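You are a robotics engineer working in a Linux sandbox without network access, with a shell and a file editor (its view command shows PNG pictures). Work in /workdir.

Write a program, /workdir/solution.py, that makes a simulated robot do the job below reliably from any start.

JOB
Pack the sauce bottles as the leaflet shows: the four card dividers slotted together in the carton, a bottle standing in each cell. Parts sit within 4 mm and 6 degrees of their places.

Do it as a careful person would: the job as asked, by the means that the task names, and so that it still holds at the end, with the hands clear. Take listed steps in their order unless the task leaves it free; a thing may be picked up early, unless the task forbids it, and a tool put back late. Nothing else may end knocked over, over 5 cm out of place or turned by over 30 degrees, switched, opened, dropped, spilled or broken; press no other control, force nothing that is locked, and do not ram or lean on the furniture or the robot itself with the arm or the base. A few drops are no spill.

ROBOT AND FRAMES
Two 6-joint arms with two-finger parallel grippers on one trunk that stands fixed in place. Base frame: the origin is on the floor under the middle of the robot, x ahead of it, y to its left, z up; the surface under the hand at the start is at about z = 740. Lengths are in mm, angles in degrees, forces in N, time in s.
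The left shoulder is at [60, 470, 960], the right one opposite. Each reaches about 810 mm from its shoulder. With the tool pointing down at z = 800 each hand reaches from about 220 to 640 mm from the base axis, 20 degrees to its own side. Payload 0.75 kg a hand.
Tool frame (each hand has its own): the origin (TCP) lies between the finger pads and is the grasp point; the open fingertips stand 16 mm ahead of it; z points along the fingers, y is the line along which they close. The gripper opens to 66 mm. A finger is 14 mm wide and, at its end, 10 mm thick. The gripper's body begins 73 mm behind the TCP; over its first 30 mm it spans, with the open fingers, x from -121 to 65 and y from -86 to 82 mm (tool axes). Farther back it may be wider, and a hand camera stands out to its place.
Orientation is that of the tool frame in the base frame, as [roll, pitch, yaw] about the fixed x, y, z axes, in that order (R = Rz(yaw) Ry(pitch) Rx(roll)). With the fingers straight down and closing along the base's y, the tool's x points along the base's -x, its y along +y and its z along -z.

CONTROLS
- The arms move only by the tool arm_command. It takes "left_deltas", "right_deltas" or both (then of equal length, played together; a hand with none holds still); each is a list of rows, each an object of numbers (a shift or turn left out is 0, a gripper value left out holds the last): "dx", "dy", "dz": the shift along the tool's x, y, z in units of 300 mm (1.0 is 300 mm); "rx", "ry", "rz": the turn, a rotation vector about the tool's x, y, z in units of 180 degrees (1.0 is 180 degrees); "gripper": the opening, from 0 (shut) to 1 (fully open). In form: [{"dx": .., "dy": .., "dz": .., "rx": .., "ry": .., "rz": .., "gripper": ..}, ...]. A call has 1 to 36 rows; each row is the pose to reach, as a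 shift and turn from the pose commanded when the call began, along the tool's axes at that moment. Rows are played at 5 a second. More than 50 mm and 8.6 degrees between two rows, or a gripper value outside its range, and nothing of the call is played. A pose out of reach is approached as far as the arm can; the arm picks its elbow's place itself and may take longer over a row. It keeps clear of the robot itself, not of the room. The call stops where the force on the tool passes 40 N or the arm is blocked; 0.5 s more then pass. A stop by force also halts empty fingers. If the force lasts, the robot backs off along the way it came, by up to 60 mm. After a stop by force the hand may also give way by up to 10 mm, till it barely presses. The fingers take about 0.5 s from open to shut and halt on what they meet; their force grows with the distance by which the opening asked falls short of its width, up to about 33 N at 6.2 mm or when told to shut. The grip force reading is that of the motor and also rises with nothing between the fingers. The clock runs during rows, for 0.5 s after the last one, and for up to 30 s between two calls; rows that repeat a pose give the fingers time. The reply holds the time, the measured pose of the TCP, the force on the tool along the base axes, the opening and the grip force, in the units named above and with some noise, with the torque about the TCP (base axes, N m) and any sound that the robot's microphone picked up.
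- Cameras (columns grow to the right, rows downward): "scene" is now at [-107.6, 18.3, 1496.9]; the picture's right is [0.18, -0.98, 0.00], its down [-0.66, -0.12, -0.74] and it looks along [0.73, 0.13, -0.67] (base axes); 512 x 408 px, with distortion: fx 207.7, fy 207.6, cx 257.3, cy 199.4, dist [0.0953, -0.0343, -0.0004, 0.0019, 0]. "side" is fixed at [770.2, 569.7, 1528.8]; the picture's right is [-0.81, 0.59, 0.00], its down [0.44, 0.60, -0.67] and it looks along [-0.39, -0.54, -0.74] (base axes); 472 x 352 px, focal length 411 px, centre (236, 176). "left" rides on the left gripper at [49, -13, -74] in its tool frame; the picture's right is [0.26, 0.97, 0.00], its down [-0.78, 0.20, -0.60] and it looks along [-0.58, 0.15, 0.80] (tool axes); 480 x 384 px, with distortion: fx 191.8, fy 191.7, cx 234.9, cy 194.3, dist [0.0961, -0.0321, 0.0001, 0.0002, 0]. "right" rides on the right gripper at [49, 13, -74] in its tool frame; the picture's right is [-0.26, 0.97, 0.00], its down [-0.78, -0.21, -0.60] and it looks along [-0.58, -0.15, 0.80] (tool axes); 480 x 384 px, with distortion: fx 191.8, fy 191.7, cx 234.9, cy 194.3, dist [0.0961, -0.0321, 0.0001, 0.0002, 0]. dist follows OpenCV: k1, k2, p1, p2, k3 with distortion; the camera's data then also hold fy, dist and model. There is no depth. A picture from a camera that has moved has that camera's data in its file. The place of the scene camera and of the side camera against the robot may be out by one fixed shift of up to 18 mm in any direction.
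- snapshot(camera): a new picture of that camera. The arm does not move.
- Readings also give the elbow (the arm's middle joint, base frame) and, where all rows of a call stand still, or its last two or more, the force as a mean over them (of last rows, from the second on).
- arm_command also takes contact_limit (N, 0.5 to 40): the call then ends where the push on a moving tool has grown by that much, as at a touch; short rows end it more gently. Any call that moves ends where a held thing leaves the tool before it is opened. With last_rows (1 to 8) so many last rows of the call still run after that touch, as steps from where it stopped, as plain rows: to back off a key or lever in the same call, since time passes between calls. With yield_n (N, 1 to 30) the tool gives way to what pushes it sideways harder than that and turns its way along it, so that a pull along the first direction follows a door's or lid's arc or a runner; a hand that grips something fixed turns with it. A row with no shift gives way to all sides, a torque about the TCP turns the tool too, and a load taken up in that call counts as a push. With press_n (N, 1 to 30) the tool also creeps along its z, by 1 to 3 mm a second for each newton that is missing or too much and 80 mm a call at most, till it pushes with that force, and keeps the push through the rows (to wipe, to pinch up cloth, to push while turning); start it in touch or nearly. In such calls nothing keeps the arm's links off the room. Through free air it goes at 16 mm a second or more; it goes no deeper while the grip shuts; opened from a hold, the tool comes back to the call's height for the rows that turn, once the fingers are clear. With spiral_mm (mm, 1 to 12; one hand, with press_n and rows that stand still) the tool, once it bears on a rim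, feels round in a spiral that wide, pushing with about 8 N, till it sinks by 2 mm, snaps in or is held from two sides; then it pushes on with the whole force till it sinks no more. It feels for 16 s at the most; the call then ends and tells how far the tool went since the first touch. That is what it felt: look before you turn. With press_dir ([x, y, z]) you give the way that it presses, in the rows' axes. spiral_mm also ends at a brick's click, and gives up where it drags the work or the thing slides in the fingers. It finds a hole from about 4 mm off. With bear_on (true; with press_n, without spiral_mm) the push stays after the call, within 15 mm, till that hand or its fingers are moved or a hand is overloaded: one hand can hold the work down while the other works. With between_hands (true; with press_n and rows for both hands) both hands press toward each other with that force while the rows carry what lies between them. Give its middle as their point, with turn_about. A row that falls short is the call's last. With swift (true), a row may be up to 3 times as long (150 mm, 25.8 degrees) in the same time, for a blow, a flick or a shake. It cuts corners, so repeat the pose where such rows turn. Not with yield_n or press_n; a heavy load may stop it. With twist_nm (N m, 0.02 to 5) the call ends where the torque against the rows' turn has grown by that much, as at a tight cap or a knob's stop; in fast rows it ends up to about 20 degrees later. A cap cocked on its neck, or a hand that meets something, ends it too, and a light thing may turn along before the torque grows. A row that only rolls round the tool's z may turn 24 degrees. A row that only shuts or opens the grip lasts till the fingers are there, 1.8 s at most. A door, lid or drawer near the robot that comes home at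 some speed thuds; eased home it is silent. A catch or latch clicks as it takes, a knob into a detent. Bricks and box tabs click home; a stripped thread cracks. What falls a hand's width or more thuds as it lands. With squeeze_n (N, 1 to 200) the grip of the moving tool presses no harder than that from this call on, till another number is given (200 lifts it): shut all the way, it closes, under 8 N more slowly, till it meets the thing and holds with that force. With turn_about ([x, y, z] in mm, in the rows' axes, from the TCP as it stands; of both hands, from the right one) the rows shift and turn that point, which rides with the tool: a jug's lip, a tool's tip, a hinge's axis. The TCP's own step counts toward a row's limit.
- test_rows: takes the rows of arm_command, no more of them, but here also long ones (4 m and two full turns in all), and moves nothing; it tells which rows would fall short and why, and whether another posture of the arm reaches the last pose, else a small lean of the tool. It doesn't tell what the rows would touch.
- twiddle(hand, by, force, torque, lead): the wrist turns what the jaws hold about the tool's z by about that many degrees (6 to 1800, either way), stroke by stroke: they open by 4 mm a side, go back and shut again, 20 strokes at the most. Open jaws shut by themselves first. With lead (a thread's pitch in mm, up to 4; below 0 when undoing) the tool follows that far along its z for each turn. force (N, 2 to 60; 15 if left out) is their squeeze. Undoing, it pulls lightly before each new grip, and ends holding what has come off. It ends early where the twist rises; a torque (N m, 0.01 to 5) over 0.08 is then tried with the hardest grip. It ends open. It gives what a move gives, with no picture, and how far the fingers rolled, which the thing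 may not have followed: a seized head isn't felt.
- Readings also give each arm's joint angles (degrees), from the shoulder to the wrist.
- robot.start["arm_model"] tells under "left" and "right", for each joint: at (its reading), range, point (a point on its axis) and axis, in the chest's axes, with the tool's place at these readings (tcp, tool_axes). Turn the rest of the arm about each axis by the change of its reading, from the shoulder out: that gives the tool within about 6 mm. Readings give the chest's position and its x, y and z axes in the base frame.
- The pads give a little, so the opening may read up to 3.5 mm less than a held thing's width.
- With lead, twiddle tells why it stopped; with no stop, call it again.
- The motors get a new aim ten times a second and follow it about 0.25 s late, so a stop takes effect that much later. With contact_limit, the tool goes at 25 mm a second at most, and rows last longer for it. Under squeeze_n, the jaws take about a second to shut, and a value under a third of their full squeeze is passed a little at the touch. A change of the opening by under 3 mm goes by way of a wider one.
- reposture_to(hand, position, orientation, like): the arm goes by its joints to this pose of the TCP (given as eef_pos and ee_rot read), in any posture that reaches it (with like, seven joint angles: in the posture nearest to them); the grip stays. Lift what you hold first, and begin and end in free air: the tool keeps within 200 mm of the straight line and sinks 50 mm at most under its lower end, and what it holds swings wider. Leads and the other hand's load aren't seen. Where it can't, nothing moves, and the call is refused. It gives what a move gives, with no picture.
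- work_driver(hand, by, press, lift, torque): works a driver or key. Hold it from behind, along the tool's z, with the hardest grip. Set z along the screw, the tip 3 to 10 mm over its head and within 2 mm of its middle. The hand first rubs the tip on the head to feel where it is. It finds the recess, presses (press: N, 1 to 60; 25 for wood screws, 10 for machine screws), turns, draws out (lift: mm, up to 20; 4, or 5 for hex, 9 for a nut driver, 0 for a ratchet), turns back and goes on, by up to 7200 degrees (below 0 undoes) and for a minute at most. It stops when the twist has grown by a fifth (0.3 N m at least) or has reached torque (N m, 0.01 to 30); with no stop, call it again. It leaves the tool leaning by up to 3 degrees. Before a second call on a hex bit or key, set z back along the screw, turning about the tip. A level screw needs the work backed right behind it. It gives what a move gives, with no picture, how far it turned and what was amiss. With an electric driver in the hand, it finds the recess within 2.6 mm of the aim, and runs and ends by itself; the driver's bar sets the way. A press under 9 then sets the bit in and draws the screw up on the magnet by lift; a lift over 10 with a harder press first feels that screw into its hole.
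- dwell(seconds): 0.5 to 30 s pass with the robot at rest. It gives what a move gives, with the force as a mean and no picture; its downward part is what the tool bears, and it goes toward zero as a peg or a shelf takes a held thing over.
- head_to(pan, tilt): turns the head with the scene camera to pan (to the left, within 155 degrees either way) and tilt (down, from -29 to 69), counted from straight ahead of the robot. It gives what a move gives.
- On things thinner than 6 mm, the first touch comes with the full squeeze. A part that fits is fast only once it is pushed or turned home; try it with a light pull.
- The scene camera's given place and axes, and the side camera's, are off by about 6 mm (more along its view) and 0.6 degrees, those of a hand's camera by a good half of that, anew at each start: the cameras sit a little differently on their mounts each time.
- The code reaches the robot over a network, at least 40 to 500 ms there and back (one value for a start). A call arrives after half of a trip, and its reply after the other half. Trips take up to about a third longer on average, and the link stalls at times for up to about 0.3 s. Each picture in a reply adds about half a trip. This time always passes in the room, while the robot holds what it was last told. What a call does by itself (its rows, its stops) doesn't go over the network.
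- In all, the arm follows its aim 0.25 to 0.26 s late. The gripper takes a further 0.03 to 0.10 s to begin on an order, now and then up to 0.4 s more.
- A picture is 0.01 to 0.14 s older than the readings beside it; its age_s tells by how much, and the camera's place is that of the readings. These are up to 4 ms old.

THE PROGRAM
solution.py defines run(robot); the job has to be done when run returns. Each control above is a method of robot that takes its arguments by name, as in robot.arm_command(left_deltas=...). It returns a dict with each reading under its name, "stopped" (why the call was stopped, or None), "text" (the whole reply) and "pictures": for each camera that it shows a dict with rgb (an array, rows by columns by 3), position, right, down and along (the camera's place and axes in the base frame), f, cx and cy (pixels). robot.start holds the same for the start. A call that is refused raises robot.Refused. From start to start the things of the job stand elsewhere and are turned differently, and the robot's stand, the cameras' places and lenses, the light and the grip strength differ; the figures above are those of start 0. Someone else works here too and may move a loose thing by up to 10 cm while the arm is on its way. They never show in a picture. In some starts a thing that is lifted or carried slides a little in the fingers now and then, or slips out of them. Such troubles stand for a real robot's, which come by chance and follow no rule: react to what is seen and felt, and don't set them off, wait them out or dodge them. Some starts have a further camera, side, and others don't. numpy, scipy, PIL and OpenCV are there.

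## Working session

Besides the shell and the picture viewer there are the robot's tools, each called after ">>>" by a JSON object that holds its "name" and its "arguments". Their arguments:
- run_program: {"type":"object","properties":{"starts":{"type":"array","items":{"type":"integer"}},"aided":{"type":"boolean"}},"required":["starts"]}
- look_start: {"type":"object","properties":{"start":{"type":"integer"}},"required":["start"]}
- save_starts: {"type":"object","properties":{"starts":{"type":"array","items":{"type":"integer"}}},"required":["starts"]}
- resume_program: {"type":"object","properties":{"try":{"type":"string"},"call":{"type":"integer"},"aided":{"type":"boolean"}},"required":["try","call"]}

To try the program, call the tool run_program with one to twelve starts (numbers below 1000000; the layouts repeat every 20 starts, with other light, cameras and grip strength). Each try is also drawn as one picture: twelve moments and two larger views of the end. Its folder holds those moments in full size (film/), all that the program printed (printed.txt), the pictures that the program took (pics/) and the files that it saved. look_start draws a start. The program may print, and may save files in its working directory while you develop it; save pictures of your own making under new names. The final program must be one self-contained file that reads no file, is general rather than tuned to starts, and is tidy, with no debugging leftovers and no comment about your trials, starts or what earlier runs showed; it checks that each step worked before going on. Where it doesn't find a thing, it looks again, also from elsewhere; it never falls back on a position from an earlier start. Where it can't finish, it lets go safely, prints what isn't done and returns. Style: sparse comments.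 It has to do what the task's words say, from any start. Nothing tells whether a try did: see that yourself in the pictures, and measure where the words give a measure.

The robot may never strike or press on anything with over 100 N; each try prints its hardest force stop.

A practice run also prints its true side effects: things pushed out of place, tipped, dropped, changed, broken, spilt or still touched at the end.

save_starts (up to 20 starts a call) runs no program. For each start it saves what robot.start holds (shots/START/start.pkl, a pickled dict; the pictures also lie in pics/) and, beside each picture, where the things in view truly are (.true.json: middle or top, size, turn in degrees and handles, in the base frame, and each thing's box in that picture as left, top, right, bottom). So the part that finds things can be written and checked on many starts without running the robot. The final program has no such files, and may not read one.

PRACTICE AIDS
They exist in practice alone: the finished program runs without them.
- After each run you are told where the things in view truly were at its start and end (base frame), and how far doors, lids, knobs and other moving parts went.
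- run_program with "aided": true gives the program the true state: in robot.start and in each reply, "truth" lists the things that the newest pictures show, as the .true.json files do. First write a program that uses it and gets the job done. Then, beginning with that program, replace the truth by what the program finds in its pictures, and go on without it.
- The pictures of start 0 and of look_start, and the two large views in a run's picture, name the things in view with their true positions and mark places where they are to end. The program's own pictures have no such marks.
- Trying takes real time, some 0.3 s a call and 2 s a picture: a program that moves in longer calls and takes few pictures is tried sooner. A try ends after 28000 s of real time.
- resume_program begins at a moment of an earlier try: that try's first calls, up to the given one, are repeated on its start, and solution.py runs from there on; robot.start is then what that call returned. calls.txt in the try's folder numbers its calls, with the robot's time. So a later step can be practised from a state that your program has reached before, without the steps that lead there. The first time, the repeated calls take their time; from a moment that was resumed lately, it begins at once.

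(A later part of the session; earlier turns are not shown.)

```bash
cd /workdir; cat dev/p5_task.py | head -420
```

```text
CARD_GRIP, BOTTLE_GRIP = 72.0, 91.0
CARD_LEANS, BOTTLE_LEANS = (20, 25, 30), (16, 22, 10, 28, 35)


def card_grip(lean):
    return hand_pose((0, 0, CARD_GRIP), 0, lean) @ shift(0, 0, -6)


def bottle_grip(lean):
    return hand_pose((0, 0, BOTTLE_GRIP), 0, lean) @ shift(0, 0, -8)


def spans(arm, T, lift, limit=REACH):
    return arm.kin.reaches(T, limit) and arm.kin.reaches(shift(0, 0, lift) @ T, limit)


def facing(arm, p, turn=0.0):
    """An upright frame at p whose x points away from the arm's shoulder."""
    return pose(rz(heading(p - arm.kin.shoulder) + turn), p)


def bottle_leans(arm, p, lift, leans=BOTTLE_LEANS, limit=REACH):
    return [lean for lean in leans if spans(arm, facing(arm, p) @ bottle_grip(lean), lift, limit)]


class Packer:
    def __init__(self, robot):
        self.robot, self.belief = robot, Belief()
        self.head = Head(robot, self.belief)
        self.left, self.right = self.arms = [Arm(robot, side, self.belief) for side in ("left", "right")]
        self.scene = Scene(self.belief, self.arms)
        self.carton, self.rack = self.scene.carton, self.scene.rack
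        self.surveyed, self.troubled, self.ground, self.taken = False, False, None, None

    def prepare(self):
        for arm in self.arms:
            if arm.command is None:
                arm.calibrate(View(self.robot.start["pictures"][arm.side]))
                arm.reposture(arm.home)

    def free_arms(self):
        return [arm for arm in self.arms if not arm.held]

    def use(self, arm):
        for other in self.arms:
            if other is not arm:
                other.park()

    def views(self):
        self.use(None)
        yield self.scene.view(self.head)
        for arm, x, y in ((self.right, 380, -220), (self.left, 400, 170), (self.right, 540, -170), (self.left, 520, 60)):
            if not arm.held:
                self.use(arm)
                arm.face(facing(arm, np.array([x, y, TABLE + 50])), 15, 330)
                yield self.scene.view(arm)

    def survey(self):
        scene = self.scene
        self.prepare()
        missing = [self.carton] + [self.rack] * bool(scene.stock)
        for thing in scene.things():
            self.belief.loosen(thing, [0 if thing.holder else 1] * 2 + [0] * 4)
        for view in self.views():
            missing = [thing for thing in missing if not scene.find_box(view, thing)]
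            scene.find_bottles(view)
            if not missing and len(scene.bottles) >= len(CELLS):
                break
        if missing:
            raise Trouble("the %s is not to be seen" % missing[0].name)
        if self.ground is None:
            self.ground = np.array([thing.at[:2] + 20 * np.array(way) for thing in scene.things()
                                    for way in itertools.product((-1, 1), repeat=2)])
        self.surveyed = True

    def close_in(self, arm, at, opening, look):
        """Comes down on a grip from above, looking on the way, and shuts the fingers."""
        arm.travel(at(60), opening)
        look()
        arm.go(at(28))
        look()
        arm.settle(at(28), 2.5)
        arm.go(at(0), speed=40)
        if arm.miss(at(0))[1] > 6:
            raise Trouble("the fingers have landed on something")
        arm.settle(at(0), 1.2)
        if norm(arm.miss(at(0))) > 6:
            raise Trouble("the fingers don't get to their place")
        arm.grip(0)

    def lower(self, arm, T, feet, feel=False):
        """Lowers a held thing to T; where it comes to rest too high, it may circle a little to find its way in."""
        arm.go(T, speed=35, free=False)
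        for radius in (1.8, 3.2) if feel else ():
            if 4.5 < arm.miss(T, feet)[1] < 14:
                ring = [shift(*rz(turn)[:, 0] * radius) @ T for turn in range(0, 361, 45)]
                arm.go(*ring, T, speed=10, free=False)
        return arm.miss(T, feet)[1] <= (4.5 if feel else 9)

    def insert(self, arm, frame, feet, heights, look):
        """Lines the held thing up over its place in the carton and lowers it through these heights."""
        thing = arm.held

        def at(height):
            return shift(0, 0, height) @ frame() @ inv(thing.local())

        arm.travel(at(112))
        arm.check_hold()
        look()
        arm.settle(at(112), 3.0, apply(thing.local(), feet))
        for _ in range(3):
            arm.go(at(heights[0]), speed=40)
            arm.check_hold()
            look()
            points = apply(thing.local(), feet)
            arm.settle(at(heights[0]), 1.2, points)
            reached = all(self.lower(arm, at(height), points, height > 20) for height in heights[1:])
            arm.check_hold()
            if reached and thing is not self.scene.card:
                arm.settle(at(heights[-1]), 1.4, points)
            self.belief.loosen(self.carton, [1, 1, 0, 0, 0, 0.5])
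            if reached:
                thing.seatings += 1
                return
        raise Trouble("the %s doesn't go in" % thing.name)

    # Dividers

    def slot_leans(self, site, k, limit=REACH):
        return [lean for lean in CARD_LEANS if spans(self.left, site @ SLOTS[k] @ card_grip(lean), 95, limit)]

    def watch(self):
        """Puts the right hand's camera where it sees the dividers go in."""
        site, arm = self.carton.pose(), self.right
        busy = np.vstack([apply(site @ shift(0, 0, height) @ slot @ card_grip(25), HAND_HULL)
                          for slot in SLOTS for height in (0, 60, 125)])
        for distance, lean, turn in itertools.product(range(320, 500, 30), (40, 48), (50, 60, 40)):
            T = arm.viewpoint(site @ pose(rz(turn), (0, 0, 110)), lean, distance)
            if arm.kin.reaches(T) and cdist(apply(T, HAND_HULL), busy).min() > 45:
                arm.travel(T, arm.OPEN)
                return [arm]
        arm.park()
        return []

    def study_rack(self):
        scene, arm = self.scene, self.left
        for distance in (190, 160, 230):
            arm.face(self.rack.pose() @ shift(0, 0, 86), 20, distance)
            view = scene.look(arm, self.rack)
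            scene.read_slots(view)
            scene.track(view, self.carton, 0.65)
            if scene.slots_up is not None:
                return
        raise Trouble("the dividers' slots are not to be seen")

    def grip_card(self, card):
        arm, support = self.left, card.holder
        leans = self.slot_leans(self.carton.pose(), len(self.scene.seated))
        lean = next((lean for lean in leans + [35] if spans(arm, card.pose() @ card_grip(lean), 70)), None)
        if lean is None:
            raise Failure("a divider is out of reach")

        def at(height):
            return shift(0, 0, height) @ card.pose() @ card_grip(lean)

        self.close_in(arm, at, 28, lambda: self.scene.look(arm, support))
        if not 0.8 < arm.gap < 4.5:
            raise Trouble("the fingers hold no divider")
        arm.hold(card, card.pose(), CARD_GRIP, 0.01)

    def take_card(self):
        scene, slots_up = self.scene, len(self.scene.seated) < 2
        self.taken = next(k for k in scene.stock if (k in scene.slots_up) == slots_up)
        card = Thing(self.belief, "divider", Blocks(card_boxes(slots_up)))
        card.place(PLACES[self.taken], [1.5, 0.3, 0.2, 0.5, 0.2, 0.3], self.rack)
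        self.grip_card(card)
        scene.card = card
        scene.stock.remove(self.taken)
        scene.rebuild()
        self.left.lift()

    def put_card(self):
        scene, arm, card = self.scene, self.left, self.scene.card
        slot, watchers = SLOTS[len(scene.seated)], self.watch()

        def look():
            seen = scene.track(scene.view(arm), self.carton)
            self.belief.loosen(card, [1.5, 0, 2.2, 0, 1.8, 0])
            for eye in watchers:
                seen = scene.track(scene.look(eye, self.carton), card, 0.38) or seen
            if not seen:
                raise Trouble("the carton isn't where it was")

        self.insert(arm, lambda: self.carton.pose() @ slot, [(-CARD_HALF, 0, 0), (CARD_HALF, 0, 0)], (90, 73, 52, 33, 12, 1), look)
        card.place(slot, [1.5, 0.7, 5, 1, 2, 0.5], self.carton)
        arm.release(12, 60)

    def check_card(self):
        """Counts the divider that was let go if it shows in its seat, else takes it up again."""
        scene, card = self.scene, self.scene.card
        seen = [scene.track(scene.look(eye, self.carton), card, 0.42) for eye in self.watch() or [self.left]]
        off = untwist(inv(SLOTS[len(scene.seated)]) @ card.local())
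        if card.seatings < 3 and not (any(seen) and off[2] < 3.5 and abs(off[4]) < 3):
            self.grip_card(card)
            return self.left.lift()
        scene.card = None
        scene.seated.append(len(scene.seated))
        scene.rebuild()

    def lose_card(self):
        """A divider that slips out over its slot is sought there, any other in the rack."""
        scene, card = self.scene, self.scene.card
        slot = SLOTS[len(scene.seated)]
        if norm((card.at - apply(self.carton.pose(), slot[:3, 3]))[:2]) < 15:
            card.place(slot, [1.5, 0.7, 12, 1, 3, 0.5], self.carton)
        else:
            scene.card = None
            scene.stock = sorted(scene.stock + [self.taken])
            scene.rebuild()

    # The carton's site

    def within_reach(self, site, margin=0.0):
        """Whether the arms reach all that is still to go into the carton at this site."""
        scene, limit = self.scene, REACH - margin
        slots = range(len(scene.seated), len(SLOTS))
        if scene.card and scene.card.holder is self.left:
            if not spans(self.left, site @ SLOTS[slots[0]] @ inv(scene.card.local()), 95, limit + 5):
                return False
        if slots:
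            return all(self.slot_leans(site, k, limit) for k in slots)
        cells = [(site @ CELLS[k])[:3, 3] for k in scene.free_cells()]
        return all(any(bottle_leans(arm, p, 100, limit=limit) for arm in self.arms) for p in cells)

    def wall_grips(self, arm, site):
        """Pinches on the carton's rim with which this arm can draw it to the site."""
        now, options = self.carton.pose(), []
        for lean, side, way, along in itertools.product((15, 25, 33), range(4), (90, -90), (0, -35, 35)):
            grip = pose(rz(90 * side)) @ hand_pose((BOX_HALF - BOX_WALL / 2, along, BOX_HIGH - 3), way, lean) @ shift(0, 0, -8)
            if spans(arm, now @ grip, 30) and spans(arm, site @ grip, 30):
                turn = abs(arm.kin.inverse(now @ grip)[5])
                room = min(self.scene.clearance(blend(now, site, t) @ grip, 22, None if t == 0 else self.carton) for t in (0, 0.5, 1))
                if turn < 110 and room > 2.5:
                    options.append((lean + 0.3 * abs(along) + 0.15 * turn, arm, grip))
        return options

    def in_the_way(self, site, P):
        """How near each point comes to the carton on its way to the site."""
        return np.min([beside(blend(self.carton.pose(), site, t), P) for t in np.linspace(0, 1, 7)], 0)

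    def choose_site(self):
        """The nearest site within reach, the bottles in the way to it, and an arm and a grip to draw the carton there."""
        now, bottles = self.carton.pose(), self.scene.loose()
        edge = np.linspace(-1, 1, 15)
        rack = apply(self.rack.pose(), [(CARD_HALF * u, 85 * v, 0) for a in edge for b in (-1, 1) for u, v in ((a, b), (b, a))])
        P = np.vstack([rack] + [bottle.at for bottle in bottles])
        room = np.minimum(np.r_[[12] * len(rack), [BOTTLE_R + 12] * len(bottles)], beside(now, P) - 1)
        sites = []
        for dx, dy, yaw in itertools.product(range(-180, 31, 15), range(-90, 181, 15), (self.carton.yaw, 0, -10, -20)):
            site = standing(now[:3, 3] + (dx, dy, 0), yaw)
            if site[0, 3] > self.ground[:, 0].min() + 70 and self.within_reach(site, 18):
                near = self.in_the_way(site, P) < room
                if not near[:len(rack)].any():
                    blocking = list(itertools.compress(bottles, near[len(rack):]))
                    sites.append((np.hypot(dx, dy) + 2 * abs(yaw - self.carton.yaw) + 150 * len(blocking), site, blocking))
        for _, site, blocking in sorted(sites, key=lambda entry: entry[0]):
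            grips = [grip for arm in self.free_arms() for grip in self.wall_grips(arm, site)]
            if grips:
                return (site, blocking) + min(grips, key=lambda entry: entry[0])[1:]
        raise Failure("the carton can't be brought within reach")

    def draw_carton(self):
        scene = self.scene
        site, blocking, arm, grip = self.choose_site()
        if blocking:
            return self.move_bottle(blocking[0], lambda p: self.in_the_way(site, p) > BOTTLE_R + 30)
        self.use(arm)

        def look():
            scene.find_bottles(scene.look(arm, self.carton))
            if any(self.in_the_way(site, b.at) < min(BOTTLE_R + 5, beside(self.carton.pose(), b.at) - 5) for b in scene.loose()):
                raise Trouble("a bottle is in the carton's way")

        self.close_in(arm, lambda height: shift(0, 0, height) @ self.carton.pose() @ grip, 22, look)
        if not 1.5 < arm.gap < 13:
            raise Trouble("the fingers have missed the carton's wall")
        grip = inv(self.carton.pose()) @ arm.pose()
        arm.go(shift(0, 0, 2) @ site @ grip, speed=30, free=False)
        arm.go(site @ grip, speed=30, free=False)
        reached = arm.pose() @ inv(grip)
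        self.carton.place(standing(reached[:3, 3], heading(reached[:3, 0])), [5, 5, 0.3, 0.1, 0.1, 3])
        arm.release(16, 60)
        scene.look(arm, self.carton)
        self.use(None)

    # Bottles

    def stance(self, arm, p, grip, lift, opening, but):
        """The turn about the upright at p that leaves the hand the most room."""
        turns = [turn for turn in (0, -20, 20, -40, 40, -60, 60) if spans(arm, facing(arm, p, turn) @ grip, lift)] or [0]
        return max(turns, key=lambda turn: min(self.scene.clearance(facing(arm, p, turn) @ grip, opening, but), 7) - 0.02 * abs(turn))

    def take_bottle(self, arm, bottle, lean):
        self.use(arm)
        opening = 30 if bottle.holder else 42
        turn = self.stance(arm, bottle.at, bottle_grip(lean), 50, opening, bottle)

        def at(height):
            return shift(0, 0, height) @ facing(arm, bottle.at, turn) @ bottle_grip(lean)

        self.close_in(arm, at, opening, lambda: self.scene.look(arm, bottle))
        if not CAP_WIDE - 4.5 < arm.gap < CAP_WIDE + 2:
            raise Trouble("the fingers hold no bottle")
        arm.hold(bottle, facing(arm, bottle.at, turn), BOTTLE_GRIP, 0.12)
        arm.lift()

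    def free_spots(self):
        """Clear places on the part of the table where the things stood, the roomiest first."""
        spots = np.array([(x, y, TABLE) for x in range(260, 560, 12) for y in range(-380, 250, 12)], float)
        spots = spots[Delaunay(self.ground).find_simplex(spots[:, :2]) >= 0]
        room = np.min([thing.distance(spots + (0, 0, 20)) for thing in self.scene.things() if not thing.holder], 0)
        return [spots[i] for i in np.argsort(-np.minimum(room, 70), kind="stable") if room[i] > BOTTLE_R + 18]

    def set_down(self, arm, spot):
        scene, thing = self.scene, arm.held
        self.use(arm)
        turn = self.stance(arm, spot, inv(thing.local()), 50, 34, thing)

        def at(height):
            return shift(0, 0, height) @ facing(arm, spot, turn) @ inv(thing.local())

        arm.travel(at(125))
        view = scene.view(arm)
        scene.find_bottles(view)
        scene.track(view, self.carton)
        scene.track(view, thing, 0.4)
        if min(other.distance(np.array([spot + (0, 0, 20)]))[0] for other in scene.things() if other is not thing) < BOTTLE_R + 8:
            raise Trouble("the place for the %s is taken" % thing.name)
        feet = apply(thing.local(), [(0, 0, 0)])
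        if not all(self.lower(arm, at(height), feet) for height in (100, 70, 30, 12)):
            raise Trouble("the %s has come down on something" % thing.name)
        arm.check_hold()
        for height in (3, -1, -4, -7):
            arm.go(at(height), speed=20, free=False)
            above = arm.miss(at(height), feet)[1]
            if above > 3.5:
                arm.go(at(height + above - 1), speed=20, free=False)
                break
        thing.place(standing(spot), [4, 4, 0.3, 0.1, 0.1, 0])
        arm.release(34, 50)
        scene.look(arm, thing)
        self.surveyed = False

    def set_aside(self, arm):
        spot = next((p for p in self.free_spots() if spans(arm, facing(arm, p) @ inv(arm.held.local()), 100)), None)
        if spot is None:
            raise Failure("there is no room to put the %s down" % arm.held.name)
        self.set_down(arm, spot)

    def move_bottle(self, bottle, suits):
        """Stands a bottle at a free spot that suits."""
        grips = [(arm, lean) for lean in BOTTLE_LEANS + (41,) for arm in self.free_arms() if bottle_leans(arm, bottle.at, 30, [lean])]
        for spot in filter(suits, self.free_spots()):
            for arm, lean in grips:
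                if bottle_leans(arm, spot, 100, [lean]):
                    self.take_bottle(arm, bottle, lean)
                    return self.set_down(arm, spot)
        raise Failure("a bottle is out of reach")

    def cell_leans(self, arm, cell):
        return bottle_leans(arm, (self.carton.pose() @ CELLS[cell])[:3, 3], 100)

    def fetch_bottle(self):
        """Takes the bottle for the next cell, from a pairing that leaves every later cell one within reach."""
        cells, bottles = self.scene.free_cells(), self.scene.loose()
        if not bottles:
            raise Trouble("no bottle is left in sight")
        cells = cells[:len(bottles)]
        cost, ways = np.full((len(cells), len(bottles)), 500.0), {}
        for arm in self.arms:
            at_cells, at_bottles = [self.cell_leans(arm, k) for k in cells], [bottle_leans(arm, b.at, 50) for b in bottles]
            for i, j in np.ndindex(cost.shape):
                for lean in set(at_cells[i]) & set(at_bottles[j]):
                    effort = 0.1 * (lean - 16) ** 2 + 8 * (arm is self.left)
                    if effort < cost[i, j]:
                        cost[i, j], ways[i, j] = effort, (arm, lean)
        j = linear_sum_assignment(cost)[1][0]
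        if (0, j) in ways:
            return self.take_bottle(ways[0, j][0], bottles[j], ways[0, j][1])
        self.move_bottle(bottles[j], lambda p: any(set(bottle_leans(arm, p, 100)) & set(self.cell_leans(arm, cells[0])) for arm in self.arms))

    def put_bottle(self, arm):
        scene, bottle = self.scene, arm.held
        cell, grip = CELLS[scene.free_cells()[0]], inv(bottle.local())

        def middle():
            return (self.carton.pose() @ cell)[:3, 3]

        def look():
            self.belief.loosen(bottle, [0.7, 0, 0.7, 0, 0.7, 0])
            scene.track(scene.look(arm, self.carton), bottle)

        if len(scene.seated) < len(SLOTS) or not spans(arm, facing(arm, middle()) @ grip, 95, REACH + 5):
            return self.set_aside(arm)
        self.use(arm)
        turn = self.stance(arm, middle(), shift(0, 0, 3) @ grip, 97, 27, bottle)
        self.insert(arm, lambda: facing(arm, middle(), turn), [(0, 0, 0)], (92, 72, 35, 12, 2), look)
        bottle.place(cell, [1.5, 1.5, 2, 1, 1, 0], self.carton)
        arm.release(27, 55)
        scene.track(scene.look(arm, self.carton), bottle, 0.42)

    def reseat(self, bottle):
        grips = [(lean, arm) for arm in self.arms for lean in bottle_leans(arm, bottle.at, 100)]
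        if not grips:
            bottle.seatings += 1
            return
        lean, arm = min(grips, key=lambda grip: abs(grip[0] - 16))
        self.take_bottle(arm, bottle, lean)
```

```bash
cd /workdir; sed -n 420,530p dev/p5_task.py; cat dev/p4_scene.py
```

```text
        self.take_bottle(arm, bottle, lean)

    # The whole job

    def inspect(self):
        """Looks into the carton once more, from both sides if need be, and counts only what shows in its place."""
        scene, unseen = self.scene, self.scene.packed()
        for arm in (self.right, self.left):
            self.use(arm)
            arm.face(facing(arm, self.carton.at) @ shift(-12, 0, CAP_HIGH), 15, 245)
            view = scene.look(arm, self.carton)
            unseen = [bottle for bottle in unseen if not scene.track(view, bottle, 0.42)]
            if not unseen:
                return not scene.misplaced()
        scene.bottles = [bottle for bottle in scene.bottles if bottle not in unseen]
        raise Trouble("a bottle doesn't show in its cell")

    def step(self):
        """Does what is due next; True once the job is done."""
        scene = self.scene
        carrier = next((arm for arm in self.arms if arm.held and arm.held is not scene.card), None)
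        if not self.surveyed:
            self.survey()
        elif carrier:
            self.put_bottle(carrier)
        elif scene.slots_up is None:
            self.study_rack()
        elif not self.within_reach(self.carton.pose()):
            self.draw_carton()
        elif self.left.held:
            self.put_card()
        elif scene.card:
            self.check_card()
        elif len(scene.seated) < len(SLOTS):
            self.take_card()
        elif scene.misplaced():
            self.reseat(scene.misplaced()[0])
        elif scene.free_cells():
            self.fetch_bottle()
        else:
            return self.inspect()
        return False

    def withdraw(self):
        for arm in self.arms:
            if arm.held:
                self.set_aside(arm)
        self.use(None)
        return True

    def recover(self, afresh):
        """Takes stock of what the hands hold and brings them up; afresh, it distrusts all it has measured."""
        self.surveyed = False
        arms = [arm for arm in self.arms if arm.command is not None]
        for arm in arms:
            with contextlib.suppress(Trouble):
                arm.grip(arm.opening)
        stopped = not all(arm.in_step for arm in arms)
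        for arm in arms:
            if stopped:
                arm.guess_command()
            if arm.opening == 0 and not arm.holds():
                if arm.held and arm.held is self.scene.card:
                    self.lose_card()
                elif arm.held:
                    self.scene.bottles.remove(arm.held)
                arm.grip(min(round(arm.gap) + 10, arm.OPEN))
            arm.rise()
            if stopped:
                arm.reposture(arm.command)
        if afresh:
            for part in [self.head, self.scene] + self.arms:
                part.forget()
        self.troubled = False

    def persist(self, step, patience):
        """Repeats a step till it returns True, or till that many troubles have come without any progress."""
        troubles, best = 0, 0
        for _ in range(200):
            try:
                if self.troubled:
                    self.recover(troubles % 3 == 0)
                if step():
                    return True
            except (Trouble, self.robot.Refused) as trouble:
                print("Trouble: %s." % trouble)
                troubles, self.troubled = troubles + 1, True
            except Failure as failure:
                print("Giving up: %s." % failure)
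                break
            progress = len(self.scene.seated) + len(self.scene.packed())
            if progress > best:
                best, troubles = progress, 0
            if troubles >= patience:
                break
        return False


def run(robot):
    packer = Packer(robot)
    if packer.persist(packer.step, 6):
        print("Done: four dividers and nine bottles are in the carton.")
    else:
        left_over = len(SLOTS) - len(packer.scene.seated), len(packer.scene.free_cells())
        print("Not done: %d of the 4 dividers and %d of the 9 bottles are not in their places." % left_over)
    if not packer.persist(packer.withdraw, 3):
        print("Not done: the hands are not clear.")


PLACES = [shift(0, (k - 1.5) * RACK_PITCH, RACK_FLOOR) for k in range(4)]
SLOTS = [pose(rz(yaw), (x * PITCH, y * PITCH, BOX_FLOOR)) for x, y, yaw in ((0.5, 0, -90), (-0.5, 0, -90), (0, 0.5, 0), (0, -0.5, 0))]
CELLS = [shift(x * PITCH, y * PITCH, BOX_FLOOR) for x in (1, 0, -1) for y in (1, 0, -1)]


def standing(p, yaw=0.0):
    return pose(rz(yaw), (p[0], p[1], TABLE))


def nearest_cell(p):
    return int(np.argmin([norm(T[:2, 3] - p[:2]) for T in CELLS]))


def beside(T, P):
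    """How far these points lie from the carton's footprint at T."""
    return norm(np.maximum(np.abs(apply(inv(T), P)[..., :2]) - BOX_HALF, 0), axis=-1)


class Scene:
    """Where the carton, the rack, the dividers and the bottles are, as the cameras show them."""
    FRESH = [20, 20, 0.3, 0.1, 0.1, 6]

    def __init__(self, belief, arms):
        self.belief, self.arms = belief, arms
        self.carton, self.rack = Thing(belief, "carton"), Thing(belief, "rack")
        self.stock, self.slots_up, self.seated = [0, 1, 2, 3], None, []
        self.card, self.bottles = None, []
        self.rebuild()

    def rebuild(self):
        ups = (0, 1) if self.slots_up is None else self.slots_up
        self.rack.shape = Blocks(rack_boxes() + [box for k in self.stock for box in turned(card_boxes(k in ups), PLACES[k])])
        self.carton.shape = Blocks(carton_boxes() + [box for k in self.seated for box in turned(card_boxes(k < 2), SLOTS[k])])

    def things(self):
        return [thing for thing in [self.carton, self.rack, self.card] + self.bottles if thing and thing.base is not None]

    def loose(self):
        return [bottle for bottle in self.bottles if not bottle.holder]

    def packed(self):
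        return [bottle for bottle in self.bottles if bottle.holder is self.carton]

    def free_cells(self):
        taken = [nearest_cell(bottle.local()[:3, 3]) for bottle in self.packed()]
        return [k for k in range(len(CELLS)) if k not in taken]

    def misplaced(self):
        """Packed bottles that stand high or far from the middle of their cells, and are worth seating again."""
        found = []
        for bottle in self.packed():
            cap = apply(bottle.local(), (0, 0, CAP_HIGH))
            off = cap - apply(CELLS[nearest_cell(cap)], (0, 0, CAP_HIGH))
            if (norm(off[:2]) > 3.1 and bottle.seatings < 2) or (off[2] > 5 and bottle.seatings < 3):
                found.append(bottle)
        return found

    def clearance(self, T, opening, but=None):
        P = apply(T, hand_points(opening))
        near = [thing for thing in self.things() if thing is not but and norm(thing.at - T[:3, 3]) < 280]
        return min([thing.distance(P).min() for thing in near], default=100.0)

    def view(self, eye):
        view = eye.snapshot()
        view.eye, back = eye, inv(eye.camera())
        for arm in self.arms:
            Fingers(arm.gap).hide(view, back @ arm.pose())
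            for part in arm.body() if arm is not eye else ():
                view.cover(apply(back, part), 2)
        return view

    def measure(self, view, thing):
        eye = view.eye
        others = [(other.shape, inv(eye.camera()) @ other.pose()) for other in self.things() if other is not thing]
        return self.belief.fit(view, thing.shape, lambda: inv(eye.camera()) @ thing.pose(), eye.keys + thing.keys, others)

    def track(self, view, thing, need=0.5):
        """True where the thing shows at or near its place, False where it doesn't, None where that place is hidden."""
        if thing is self.card and thing.holder is view.eye:
            return None
        fit = self.measure(view, thing)
        if fit.count < 20:
            return None
        if fit.score < 0.7:
            saved = self.belief.P.copy()
            self.belief.loosen(thing, thing.roam())
            wide = self.measure(view, thing)
            if wide.score > max(fit.score + 0.1, need):
                fit = wide
            else:
                self.belief.P = saved
        if fit.score > need:
            self.belief.absorb(fit)
        return fit.score > need

    def look(self, eye, thing):
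        view = self.view(eye)
        if not (self.find_box(view, thing, 0.62) if thing is self.rack else self.track(view, thing)):
            raise Trouble("the %s isn't where it was" % thing.name)
        return view

    def find_box(self, view, thing, need=0.55):
        """Looks for the carton or the rack at its last place, then all over the table."""
        last = None if thing.base is None else thing.pose()
        if last is not None and self.track(view, thing, need):
            return True
        period = 90 if thing is self.carton else 180
        usual = thing.yaw if last is not None else 0 if thing is self.carton else -50
        seeds = [standing(T[:3, 3], usual + wrap(heading(T[:3, 0]) + turn - usual, period))
                 for T in footprints(view, view.eye.camera()) for turn in range(0, period, 90)]
        if last is not None:
            seeds += [last @ shift(x, y, 0) for x, y in sorted(itertools.product(range(-90, 91, 45), repeat=2), key=norm)]
        best, best_score = last, need
        for T in seeds:
            self.propose(view, thing, T, self.FRESH)
            fit = self.measure(view, thing)
            if fit.count > 40 and fit.score > best_score:
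                best, best_score = T, fit.score
            if best_score > 0.7:
                break
        if best is None:
            thing.base = None
            return False
        self.propose(view, thing, best, self.FRESH)
        return bool(self.track(view, thing, need))

    def propose(self, view, thing, T, spread):
        thing.place(T, spread)
        self.belief.tie(thing, view.eye)

    def forget(self):
        """Drops what was measured, but not what is where."""
        self.bottles = [bottle for bottle in self.bottles if bottle.holder]
        for thing in self.things():
            thing.place(thing.local(), thing.roam() if thing.holder else self.FRESH, thing.holder, -thing.pivot[2, 3])

    def find_bottles(self, view):
        """Confirms or forgets the known bottles on the table and adds new ones."""
        for bottle in self.loose():
            if self.track(view, bottle, 0.45) is False:
                self.bottles.remove(bottle)
        camera = view.eye.camera()
        for ray, _ in sorted(cap_rays(view), key=lambda cap: -cap[1]):
            ray = camera[:3, :3] @ unit(ray)
            p = camera[:3, 3] + ray * (TABLE + CAP_HIGH - camera[2, 3]) / min(ray[2], -1e-3)
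            if ray[2] > -0.3 or norm(p[:2] - (450, 0)) > 560 or any(norm(p[:2] - other.at[:2]) < 30 for other in self.bottles):
                continue
            bottle = Thing(self.belief, "bottle", Bottle())
            if self.carton.base is None or beside(self.carton.pose(), p) > 5:
                self.propose(view, bottle, standing(p), [7, 7, 0.3, 0.1, 0.1, 0])
            else:
                cell = nearest_cell(apply(inv(self.carton.pose()), p))
                if len(self.seated) < len(SLOTS) or cell not in self.free_cells():
                    continue
                bottle.place(CELLS[cell], [1.5, 1.5, 4, 1, 1, 0], self.carton)
            fit = self.measure(view, bottle)
            if fit.count > 20 and fit.score > 0.52:
                self.belief.absorb(fit)
                self.bottles.append(bottle)

    def read_slots(self, view):
        """Tells the dividers that stand with their slots up by the notches in their top edges."""
        depth = []
        for T in PLACES:
            x = np.arange(-45, 45.1, 0.5)
            X = apply(inv(view.eye.camera()) @ self.rack.pose() @ T, np.c_[x, 0 * x, 0 * x + CARD_HIGH])
            level = lookup(view.log, view.pix(X)).mean(1)
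            dips = (ndimage.median_filter(level, 41) - level) * view.shows(X)
            depth.append(sum(dips[np.abs(x - middle) < 4].max() for middle in (-PITCH / 2, PITCH / 2)))
        order = np.argsort(depth)
        if depth[order[2]] > depth[order[1]] + 0.08:
            self.slots_up = order[2:].tolist()
            self.rebuild()
```

```bash
cd /workdir; cat dev/p3_world.py
```

```text
class Trouble(Exception):
    """A step went wrong and may be tried again."""


class Failure(Exception):
    """The job can't be finished."""


class Belief:
    """Joint Gaussian estimate of the arms' errors, the cameras' mounts and the things' places."""

    def __init__(self):
        self.x, self.P, self.slots = np.zeros(0), np.zeros((0, 0)), {}

    def reset(self, key, spread):
        if key not in self.slots:
            self.slots[key] = np.arange(len(self.x), len(self.x) + len(spread))
            self.x, self.P = np.pad(self.x, (0, len(spread))), np.pad(self.P, (0, len(spread)))
        i = self.slots[key]
        self.x[i], self.P[i], self.P[:, i] = 0, 0, 0
        self.P[i, i] = np.square(spread)

    def loosen(self, key, spread):
        i = self.slots[key]
        self.P[i, i] += np.square(spread)

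    def fade(self, key, keep, spread):
        i = self.slots[key]
        self.x[i] *= keep
        self.P[i] *= keep
        self.P[:, i] *= keep
        self.P[i, i] += (1 - keep ** 2) * np.square(spread)

    def __getitem__(self, key):
        return self.x[self.slots[key]]

    def slopes(self, function, keys):
        """How a pose that is a function of the state changes with these parts of it."""
        back, H = inv(function()), np.zeros((6, len(self.x)))
        for i in {i for key in keys for i in self.slots[key]}:
            self.x[i] += 0.01
            H[:, i] = untwist(back @ function()) / 0.01
            self.x[i] -= 0.01
        return H

    def tie(self, thing, eye):
        """A thing placed on one camera's word shares that camera's error."""
        i, H = self.slots[thing][:2], self.slopes(lambda: inv(eye.camera()) @ thing.pose(), eye.keys)[:2]
        self.P[i] -= H @ self.P
        self.P[:, i] -= self.P @ H.T

    def fit(self, view, shape, function, keys, others=()):
        """Fits a shape whose pose in the camera's frame is a function of the state."""
        H = self.slopes(function, keys)
        fit = Fit(view, shape, function(), H @ self.P @ H.T, others)
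        fit.function, fit.H = function, H
        return fit

    def absorb(self, fit):
        gain = self.P @ fit.H.T
        for _ in range(2):
            self.x += gain @ np.linalg.solve(fit.cov, untwist(inv(fit.function()) @ fit.T))
        self.P -= gain @ fit.info @ np.linalg.solve(np.eye(6) + fit.cov @ fit.info, gain.T)
        self.P = (self.P + self.P.T) / 2


class Thing:
    """A rigid thing that stands in the room, or rides with a holder: a hand or another thing."""

    def __init__(self, belief, name, shape=None):
        self.belief, self.name, self.shape = belief, name, shape
        self.holder = self.base = self.pivot = None
        self.seatings = 0

    def place(self, T, spread, holder=None, pivot=0.0):
        self.holder, self.base, self.pivot = holder, T @ shift(0, 0, pivot), shift(0, 0, -pivot)
        self.belief.reset(self, spread)

    def local(self):
        return self.base @ twist(self.belief[self]) @ self.pivot

    def pose(self):
        return self.holder.pose() @ self.local() if self.holder else self.local()

    def distance(self, P):
        return self.shape.distance(apply(inv(self.pose()), P))

    def roam(self):
        """How far it may have strayed unseen."""
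        if isinstance(self.holder, Arm):
            return [4, 0, 4, 0, 5, 0]
        return [2, 2, 5, 2, 2, 1] if self.holder else [6, 6, 0, 0, 0, 3]

    @property
    def keys(self):
        return [self] + (self.holder.keys if self.holder else [])

    @property
    def at(self):
        return self.pose()[:3, 3]

    @property
    def yaw(self):
        return heading(self.pose()[:3, 0])


class Head:
    def __init__(self, robot, belief):
        self.robot, self.belief, self.keys, self.given = robot, belief, [self], None
        self.forget()

    def forget(self):
        self.belief.reset(self, [12, 12, 12, 0.7, 0.7, 0.7])

    def snapshot(self):
        self.robot.head_to(pan=0, tilt=52)
        view = View(self.robot.snapshot(camera="scene")["pictures"]["scene"])
        self.belief.loosen(self, [1, 1, 1, 0.05, 0.05, 0.05])
        self.given = view.given
        return view

    def camera(self):
        return self.given @ twist(self.belief[self])


class Arm:
    OPEN = 66.0
    WOBBLE = np.array([1.5, 1.5, 1.5, 0.5, 0.5, 0.5])
    DRAG = np.outer([1, -1], [0.33, 0.34, 0.24, 0.22, 0.17, 0.34])

    def __init__(self, robot, side, belief):
        self.robot, self.side, self.belief = robot, side, belief
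        self.kin = Kinematics(robot.start, side)
        self.way = -self.kin.sign
        self.mount = pose(Rotation.from_euler("xyz", [-36.67, 0, 90 - 14.85 * self.way], degrees=True).as_matrix(),
                          [48.6, -12.9 * self.way, -73.9])
        self.keys = [side + name for name in (" joints", " sag", " wobble", " mount")]
        belief.reset(self.keys[3], [3, 3, 3, 0.35, 0.35, 0.35])
        self.forget()
        self.home = hand_pose((280, 380 * self.way, 1090), -20 * self.way)
        self.load, self.opening, self.held, self.held_gap, self.calibrations = 0.0, self.OPEN, None, 0.0, 0
        self.q, self.command, self.in_step = None, None, False
        self.take(robot.start)

    def forget(self):
        for key, spread in zip(self.keys, ([0.6, 0.6, 0.9, 2, 2, 2], [0, 0.08, 0.15, 1.5, 1.5, 0], self.WOBBLE)):
            self.belief.reset(key, spread)
        self.drag = self.DRAG

    def take(self, reply):
        self.gap, self.joints = reply[self.side + "_finger_gap"], reply[self.side + "_joint angles"]
        turn = Rotation.from_euler("xyz", reply[self.side + "_ee_rot"], degrees=True)
        self.set_reading(pose(turn.as_matrix(), reply[self.side + "_eef_pos"]))

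    def set_reading(self, T):
        q = self.kin.inverse(T)
        if self.q is not None:
            self.belief.fade(self.keys[2], np.exp(-norm(q - self.q) / 60), self.WOBBLE)
        self.read, self.q = T, q

    def pose(self, q=None):
        """Where the tool truly is at these joint readings."""
        q = self.q if q is None else q
        offset, sag, wobble = (self.belief[key] for key in self.keys[:3])
        return self.kin.forward(q + offset + sag * self.kin.weight(q, self.load)) @ twist(wobble)

    def camera_in_hand(self):
        return self.mount @ twist(self.belief[self.keys[3]])

    def camera(self):
        return self.pose() @ self.camera_in_hand()

    def viewpoint(self, target, lean, distance):
        """The pose that shows the target frame's origin beyond the fingers, seen along its heading."""
        T = hand_pose((0, 0, 0), heading(target[:3, 0]), lean)
        return shift(*(target[:3, 3] - apply(T @ self.mount, distance * unit(np.array([0, -0.54, 1]))))) @ T

    def body(self):
        """Convex sets of points that wrap the hand, the forearm and the upper arm."""
        shoulder, elbow, wrist = self.kin.chain(self.q)[2][1:4]
        cube = np.array(list(itertools.product((-45, 45), repeat=3)))
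        return [apply(self.pose(), HAND_HULL), np.vstack([wrist + cube, elbow + cube]), np.vstack([elbow + cube, shoulder + cube])]

    def calibrate(self, view):
        fit = self.belief.fit(view.without_shadows(), Fingers(self.gap), lambda: inv(self.camera_in_hand()), self.keys[3:])
        if fit.score > 0.55:
            self.belief.absorb(fit)
            self.calibrations += 1

    def snapshot(self):
        view = View(self.robot.snapshot(camera=self.side)["pictures"][self.side])
        self.set_reading(view.given @ inv(self.mount))
        self.belief.loosen(self.keys[2], self.WOBBLE / 6)
        if self.calibrations < 3 and self.gap > 28:
            self.calibrate(view)
        return view

    def reading_for(self, T):
        """The pose that is read when the tool is truly at T."""
        reading = self.kin.clamp(T)
        for _ in range(4):
            reading = self.kin.clamp(reading @ inv(self.pose(self.kin.inverse(reading))) @ T)
        return reading

    def reposture(self, T):
        """Goes to an absolute pose, which fixes the commanded pose that later rows count from."""
        turn = Rotation.from_matrix(T[:3, :3]).as_euler("xyz", degrees=True)
        self.take(self.robot.reposture_to(hand=self.side, position=T[:3, 3].tolist(), orientation=turn.tolist(), like=list(self.joints)))
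        self.command, self.in_step = T, True

    def send(self, poses):
        steps, last = [], self.command
        for T in poses:
            move = untwist(inv(last) @ T)
            count = int(max(norm(move[:3]) / 48, norm(move[3:]) / 8.3)) + 1
            steps += [blend(last, T, (i + 1) / count) for i in range(count)]
            last = T
        while steps:
            moves = (untwist(inv(self.command) @ T) for T in steps[:36])
            values = [np.r_[move[:3] / 300, move[3:] / 180, self.opening / self.OPEN]
                      for move in itertools.takewhile(lambda move: norm(move[3:]) < 170, moves)]
            rows = [dict(zip(("dx", "dy", "dz", "rx", "ry", "rz", "gripper"), row.tolist())) for row in values]
            reply = self.robot.arm_command(**{self.side + "_deltas": rows})
            self.command, steps = steps[len(rows) - 1], steps[len(rows):]
            self.take(reply)
            if reply["stopped"]:
                self.in_step = False
                raise Trouble("the %s arm stopped: %s" % (self.side, reply["stopped"].split(";")[0].split(": ")[-1]))

    def guess_command(self):
        """After a stop the motors' aim is known only to within their friction."""
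        resting = (self.trail(self.q, np.ones(6)) + self.trail(self.q, -np.ones(6))) / 2
        self.command, self.in_step = self.kin.forward(self.q - resting), False

    def lag(self):
        return self.q - self.kin.inverse(self.command)

    def trail(self, q, ways):
        """How far the joints trail their commands, by friction and weight, after running these ways."""
        torque = self.kin.weight(q, self.load)
        return np.where(ways > 0, self.drag[1], self.drag[0]) + 0.14 * torque - 0.05 * ways * np.abs(torque)

    def go(self, *targets, speed=60.0, opening=None, free=True):
        """Moves in straight lines, leading each joint by what its friction makes it trail."""
        self.opening = self.opening if opening is None else opening
        path, A = [], self.read
        for B in map(self.reading_for, targets):
            step = untwist(inv(A) @ B)
            count = int(max(norm(step[:3]) / speed, norm(step[3:]) / (0.3 * speed)) * 5) + 1
            shares = np.arange(1, count + 1) / count
            if speed > 70 and count > 2:
                shares = np.arange(1, count + 4) / (count + 3)
                shares = 0.4 * shares + 0.3 * (1 - np.cos(np.pi * shares))
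            path += [self.kin.inverse(self.kin.clamp(blend(A, B, t))) for t in shares]
            A = B
        start, last, lag, ways, poses = self.q, self.q, self.lag(), np.zeros(6), []
        for q in path:
            moved = np.abs(q - last) > 0.04
            ways, last = np.where(moved, np.sign(q - last), ways), np.where(moved, q, last)
            poses.append(self.kin.clamp(self.kin.forward(q - np.where(ways != 0, self.trail(q, ways), lag))))
        self.send(poses)
        if free and self.in_step:
            surprise = np.clip(self.lag() - self.trail(self.q, ways), -0.5, 0.5) * ((self.q - start) * ways > 0.3)
            self.drag = np.clip(self.drag + 0.25 * surprise * [ways < 0, ways > 0], self.DRAG - 0.4, self.DRAG + 0.4)

    def miss(self, T, points=((0, 0, 8),)):
        """How far these tool points lie beside their places at T, and how far above."""
        offsets = apply(self.pose(), points) - apply(T, points)
        return norm(offsets[:, :2], axis=1).max(), offsets[:, 2].mean()

    def settle(self, T, within, points=((0, 0, 8),)):
        for _ in range(4):
            beside, above = self.miss(T, points)
            if beside < within and abs(above) < 2.5:
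                return
            self.go(T, speed=25)
            within *= 1.15

    def grip(self, opening):
        self.opening = opening
        if opening:
            self.held, self.load = None, 0.0
        self.send([self.command] * 2)

    def hold(self, thing, T, height, load):
        """The fingers centre and square what they grip: only its place in their plane is free."""
        local = inv(self.pose()) @ T @ shift(0, 0, height)
        local = pose(ry(heading(local[[2, 0], 2])), local[:3, 3] * (1, 0, 1)) @ shift(0, 0, -height)
        thing.place(local, [1.5, 0.4, 1.2, 0.3, 1.5, 0.3], self, height)
        self.held, self.load, self.held_gap = thing, load, self.gap

    def holds(self):
        return self.held is not None and self.gap > 0.55 * self.held_gap

    def check_hold(self):
        if not self.holds():
            raise Trouble("the %s has slipped out of the fingers" % self.held.name)

    def release(self, opening, height):
        self.grip(opening)
        if self.gap < opening - 2:
            self.grip(max(self.gap - 2, self.held_gap + 1.5))
        now = self.pose()
        self.go(shift(0, 0, 20) @ now, self.kin.lean_out(shift(0, 0, height) @ now))

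    def lift(self):
        self.go(shift(0, 0, 38) @ self.pose(), speed=45)
        self.check_hold()
        self.rise()
        self.check_hold()

    def headroom(self, T):
        """How far the tool must rise from T for it and its load to pass over all things."""
        points = apply(self.held.local(), self.held.shape.corners()) if self.held else hand_points(self.opening)
        return max(TABLE + BOX_HIGH + 22 - apply(T, points)[:, 2].min(), 0)

    def above(self, T):
        """The lowest clear pose at or above T."""
        T = self.kin.lean_out(shift(0, 0, self.headroom(T)) @ T)
        return shift(0, 0, self.headroom(T)) @ T

    def rise(self):
        now = self.pose()
        if self.headroom(now) > 4:
            self.go(shift(0, 0, min(self.headroom(now), 30)) @ now, self.above(now))

    def travel(self, T, opening=None):
        """Goes over all things to T, or to the lowest clear place above it."""
        self.rise()
        T = self.above(T)
        if norm(untwist(inv(self.pose()) @ T)) > 4 or opening not in (None, self.opening):
            self.go(T, speed=110 if self.held else 170, opening=opening)

    def face(self, target, lean, distance):
        """Brings the camera to a viewpoint, leaning more where the arm is too short for it."""
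        poses = [self.viewpoint(target, lean + more, distance) for more in (0, 10, 20)]
        self.travel(next(filter(self.kin.reaches, poses), poses[-1]), self.OPEN)

    def park(self):
        if norm(self.pose()[:3, 3] - self.home[:3, 3]) > 40:
            self.travel(self.home)
```

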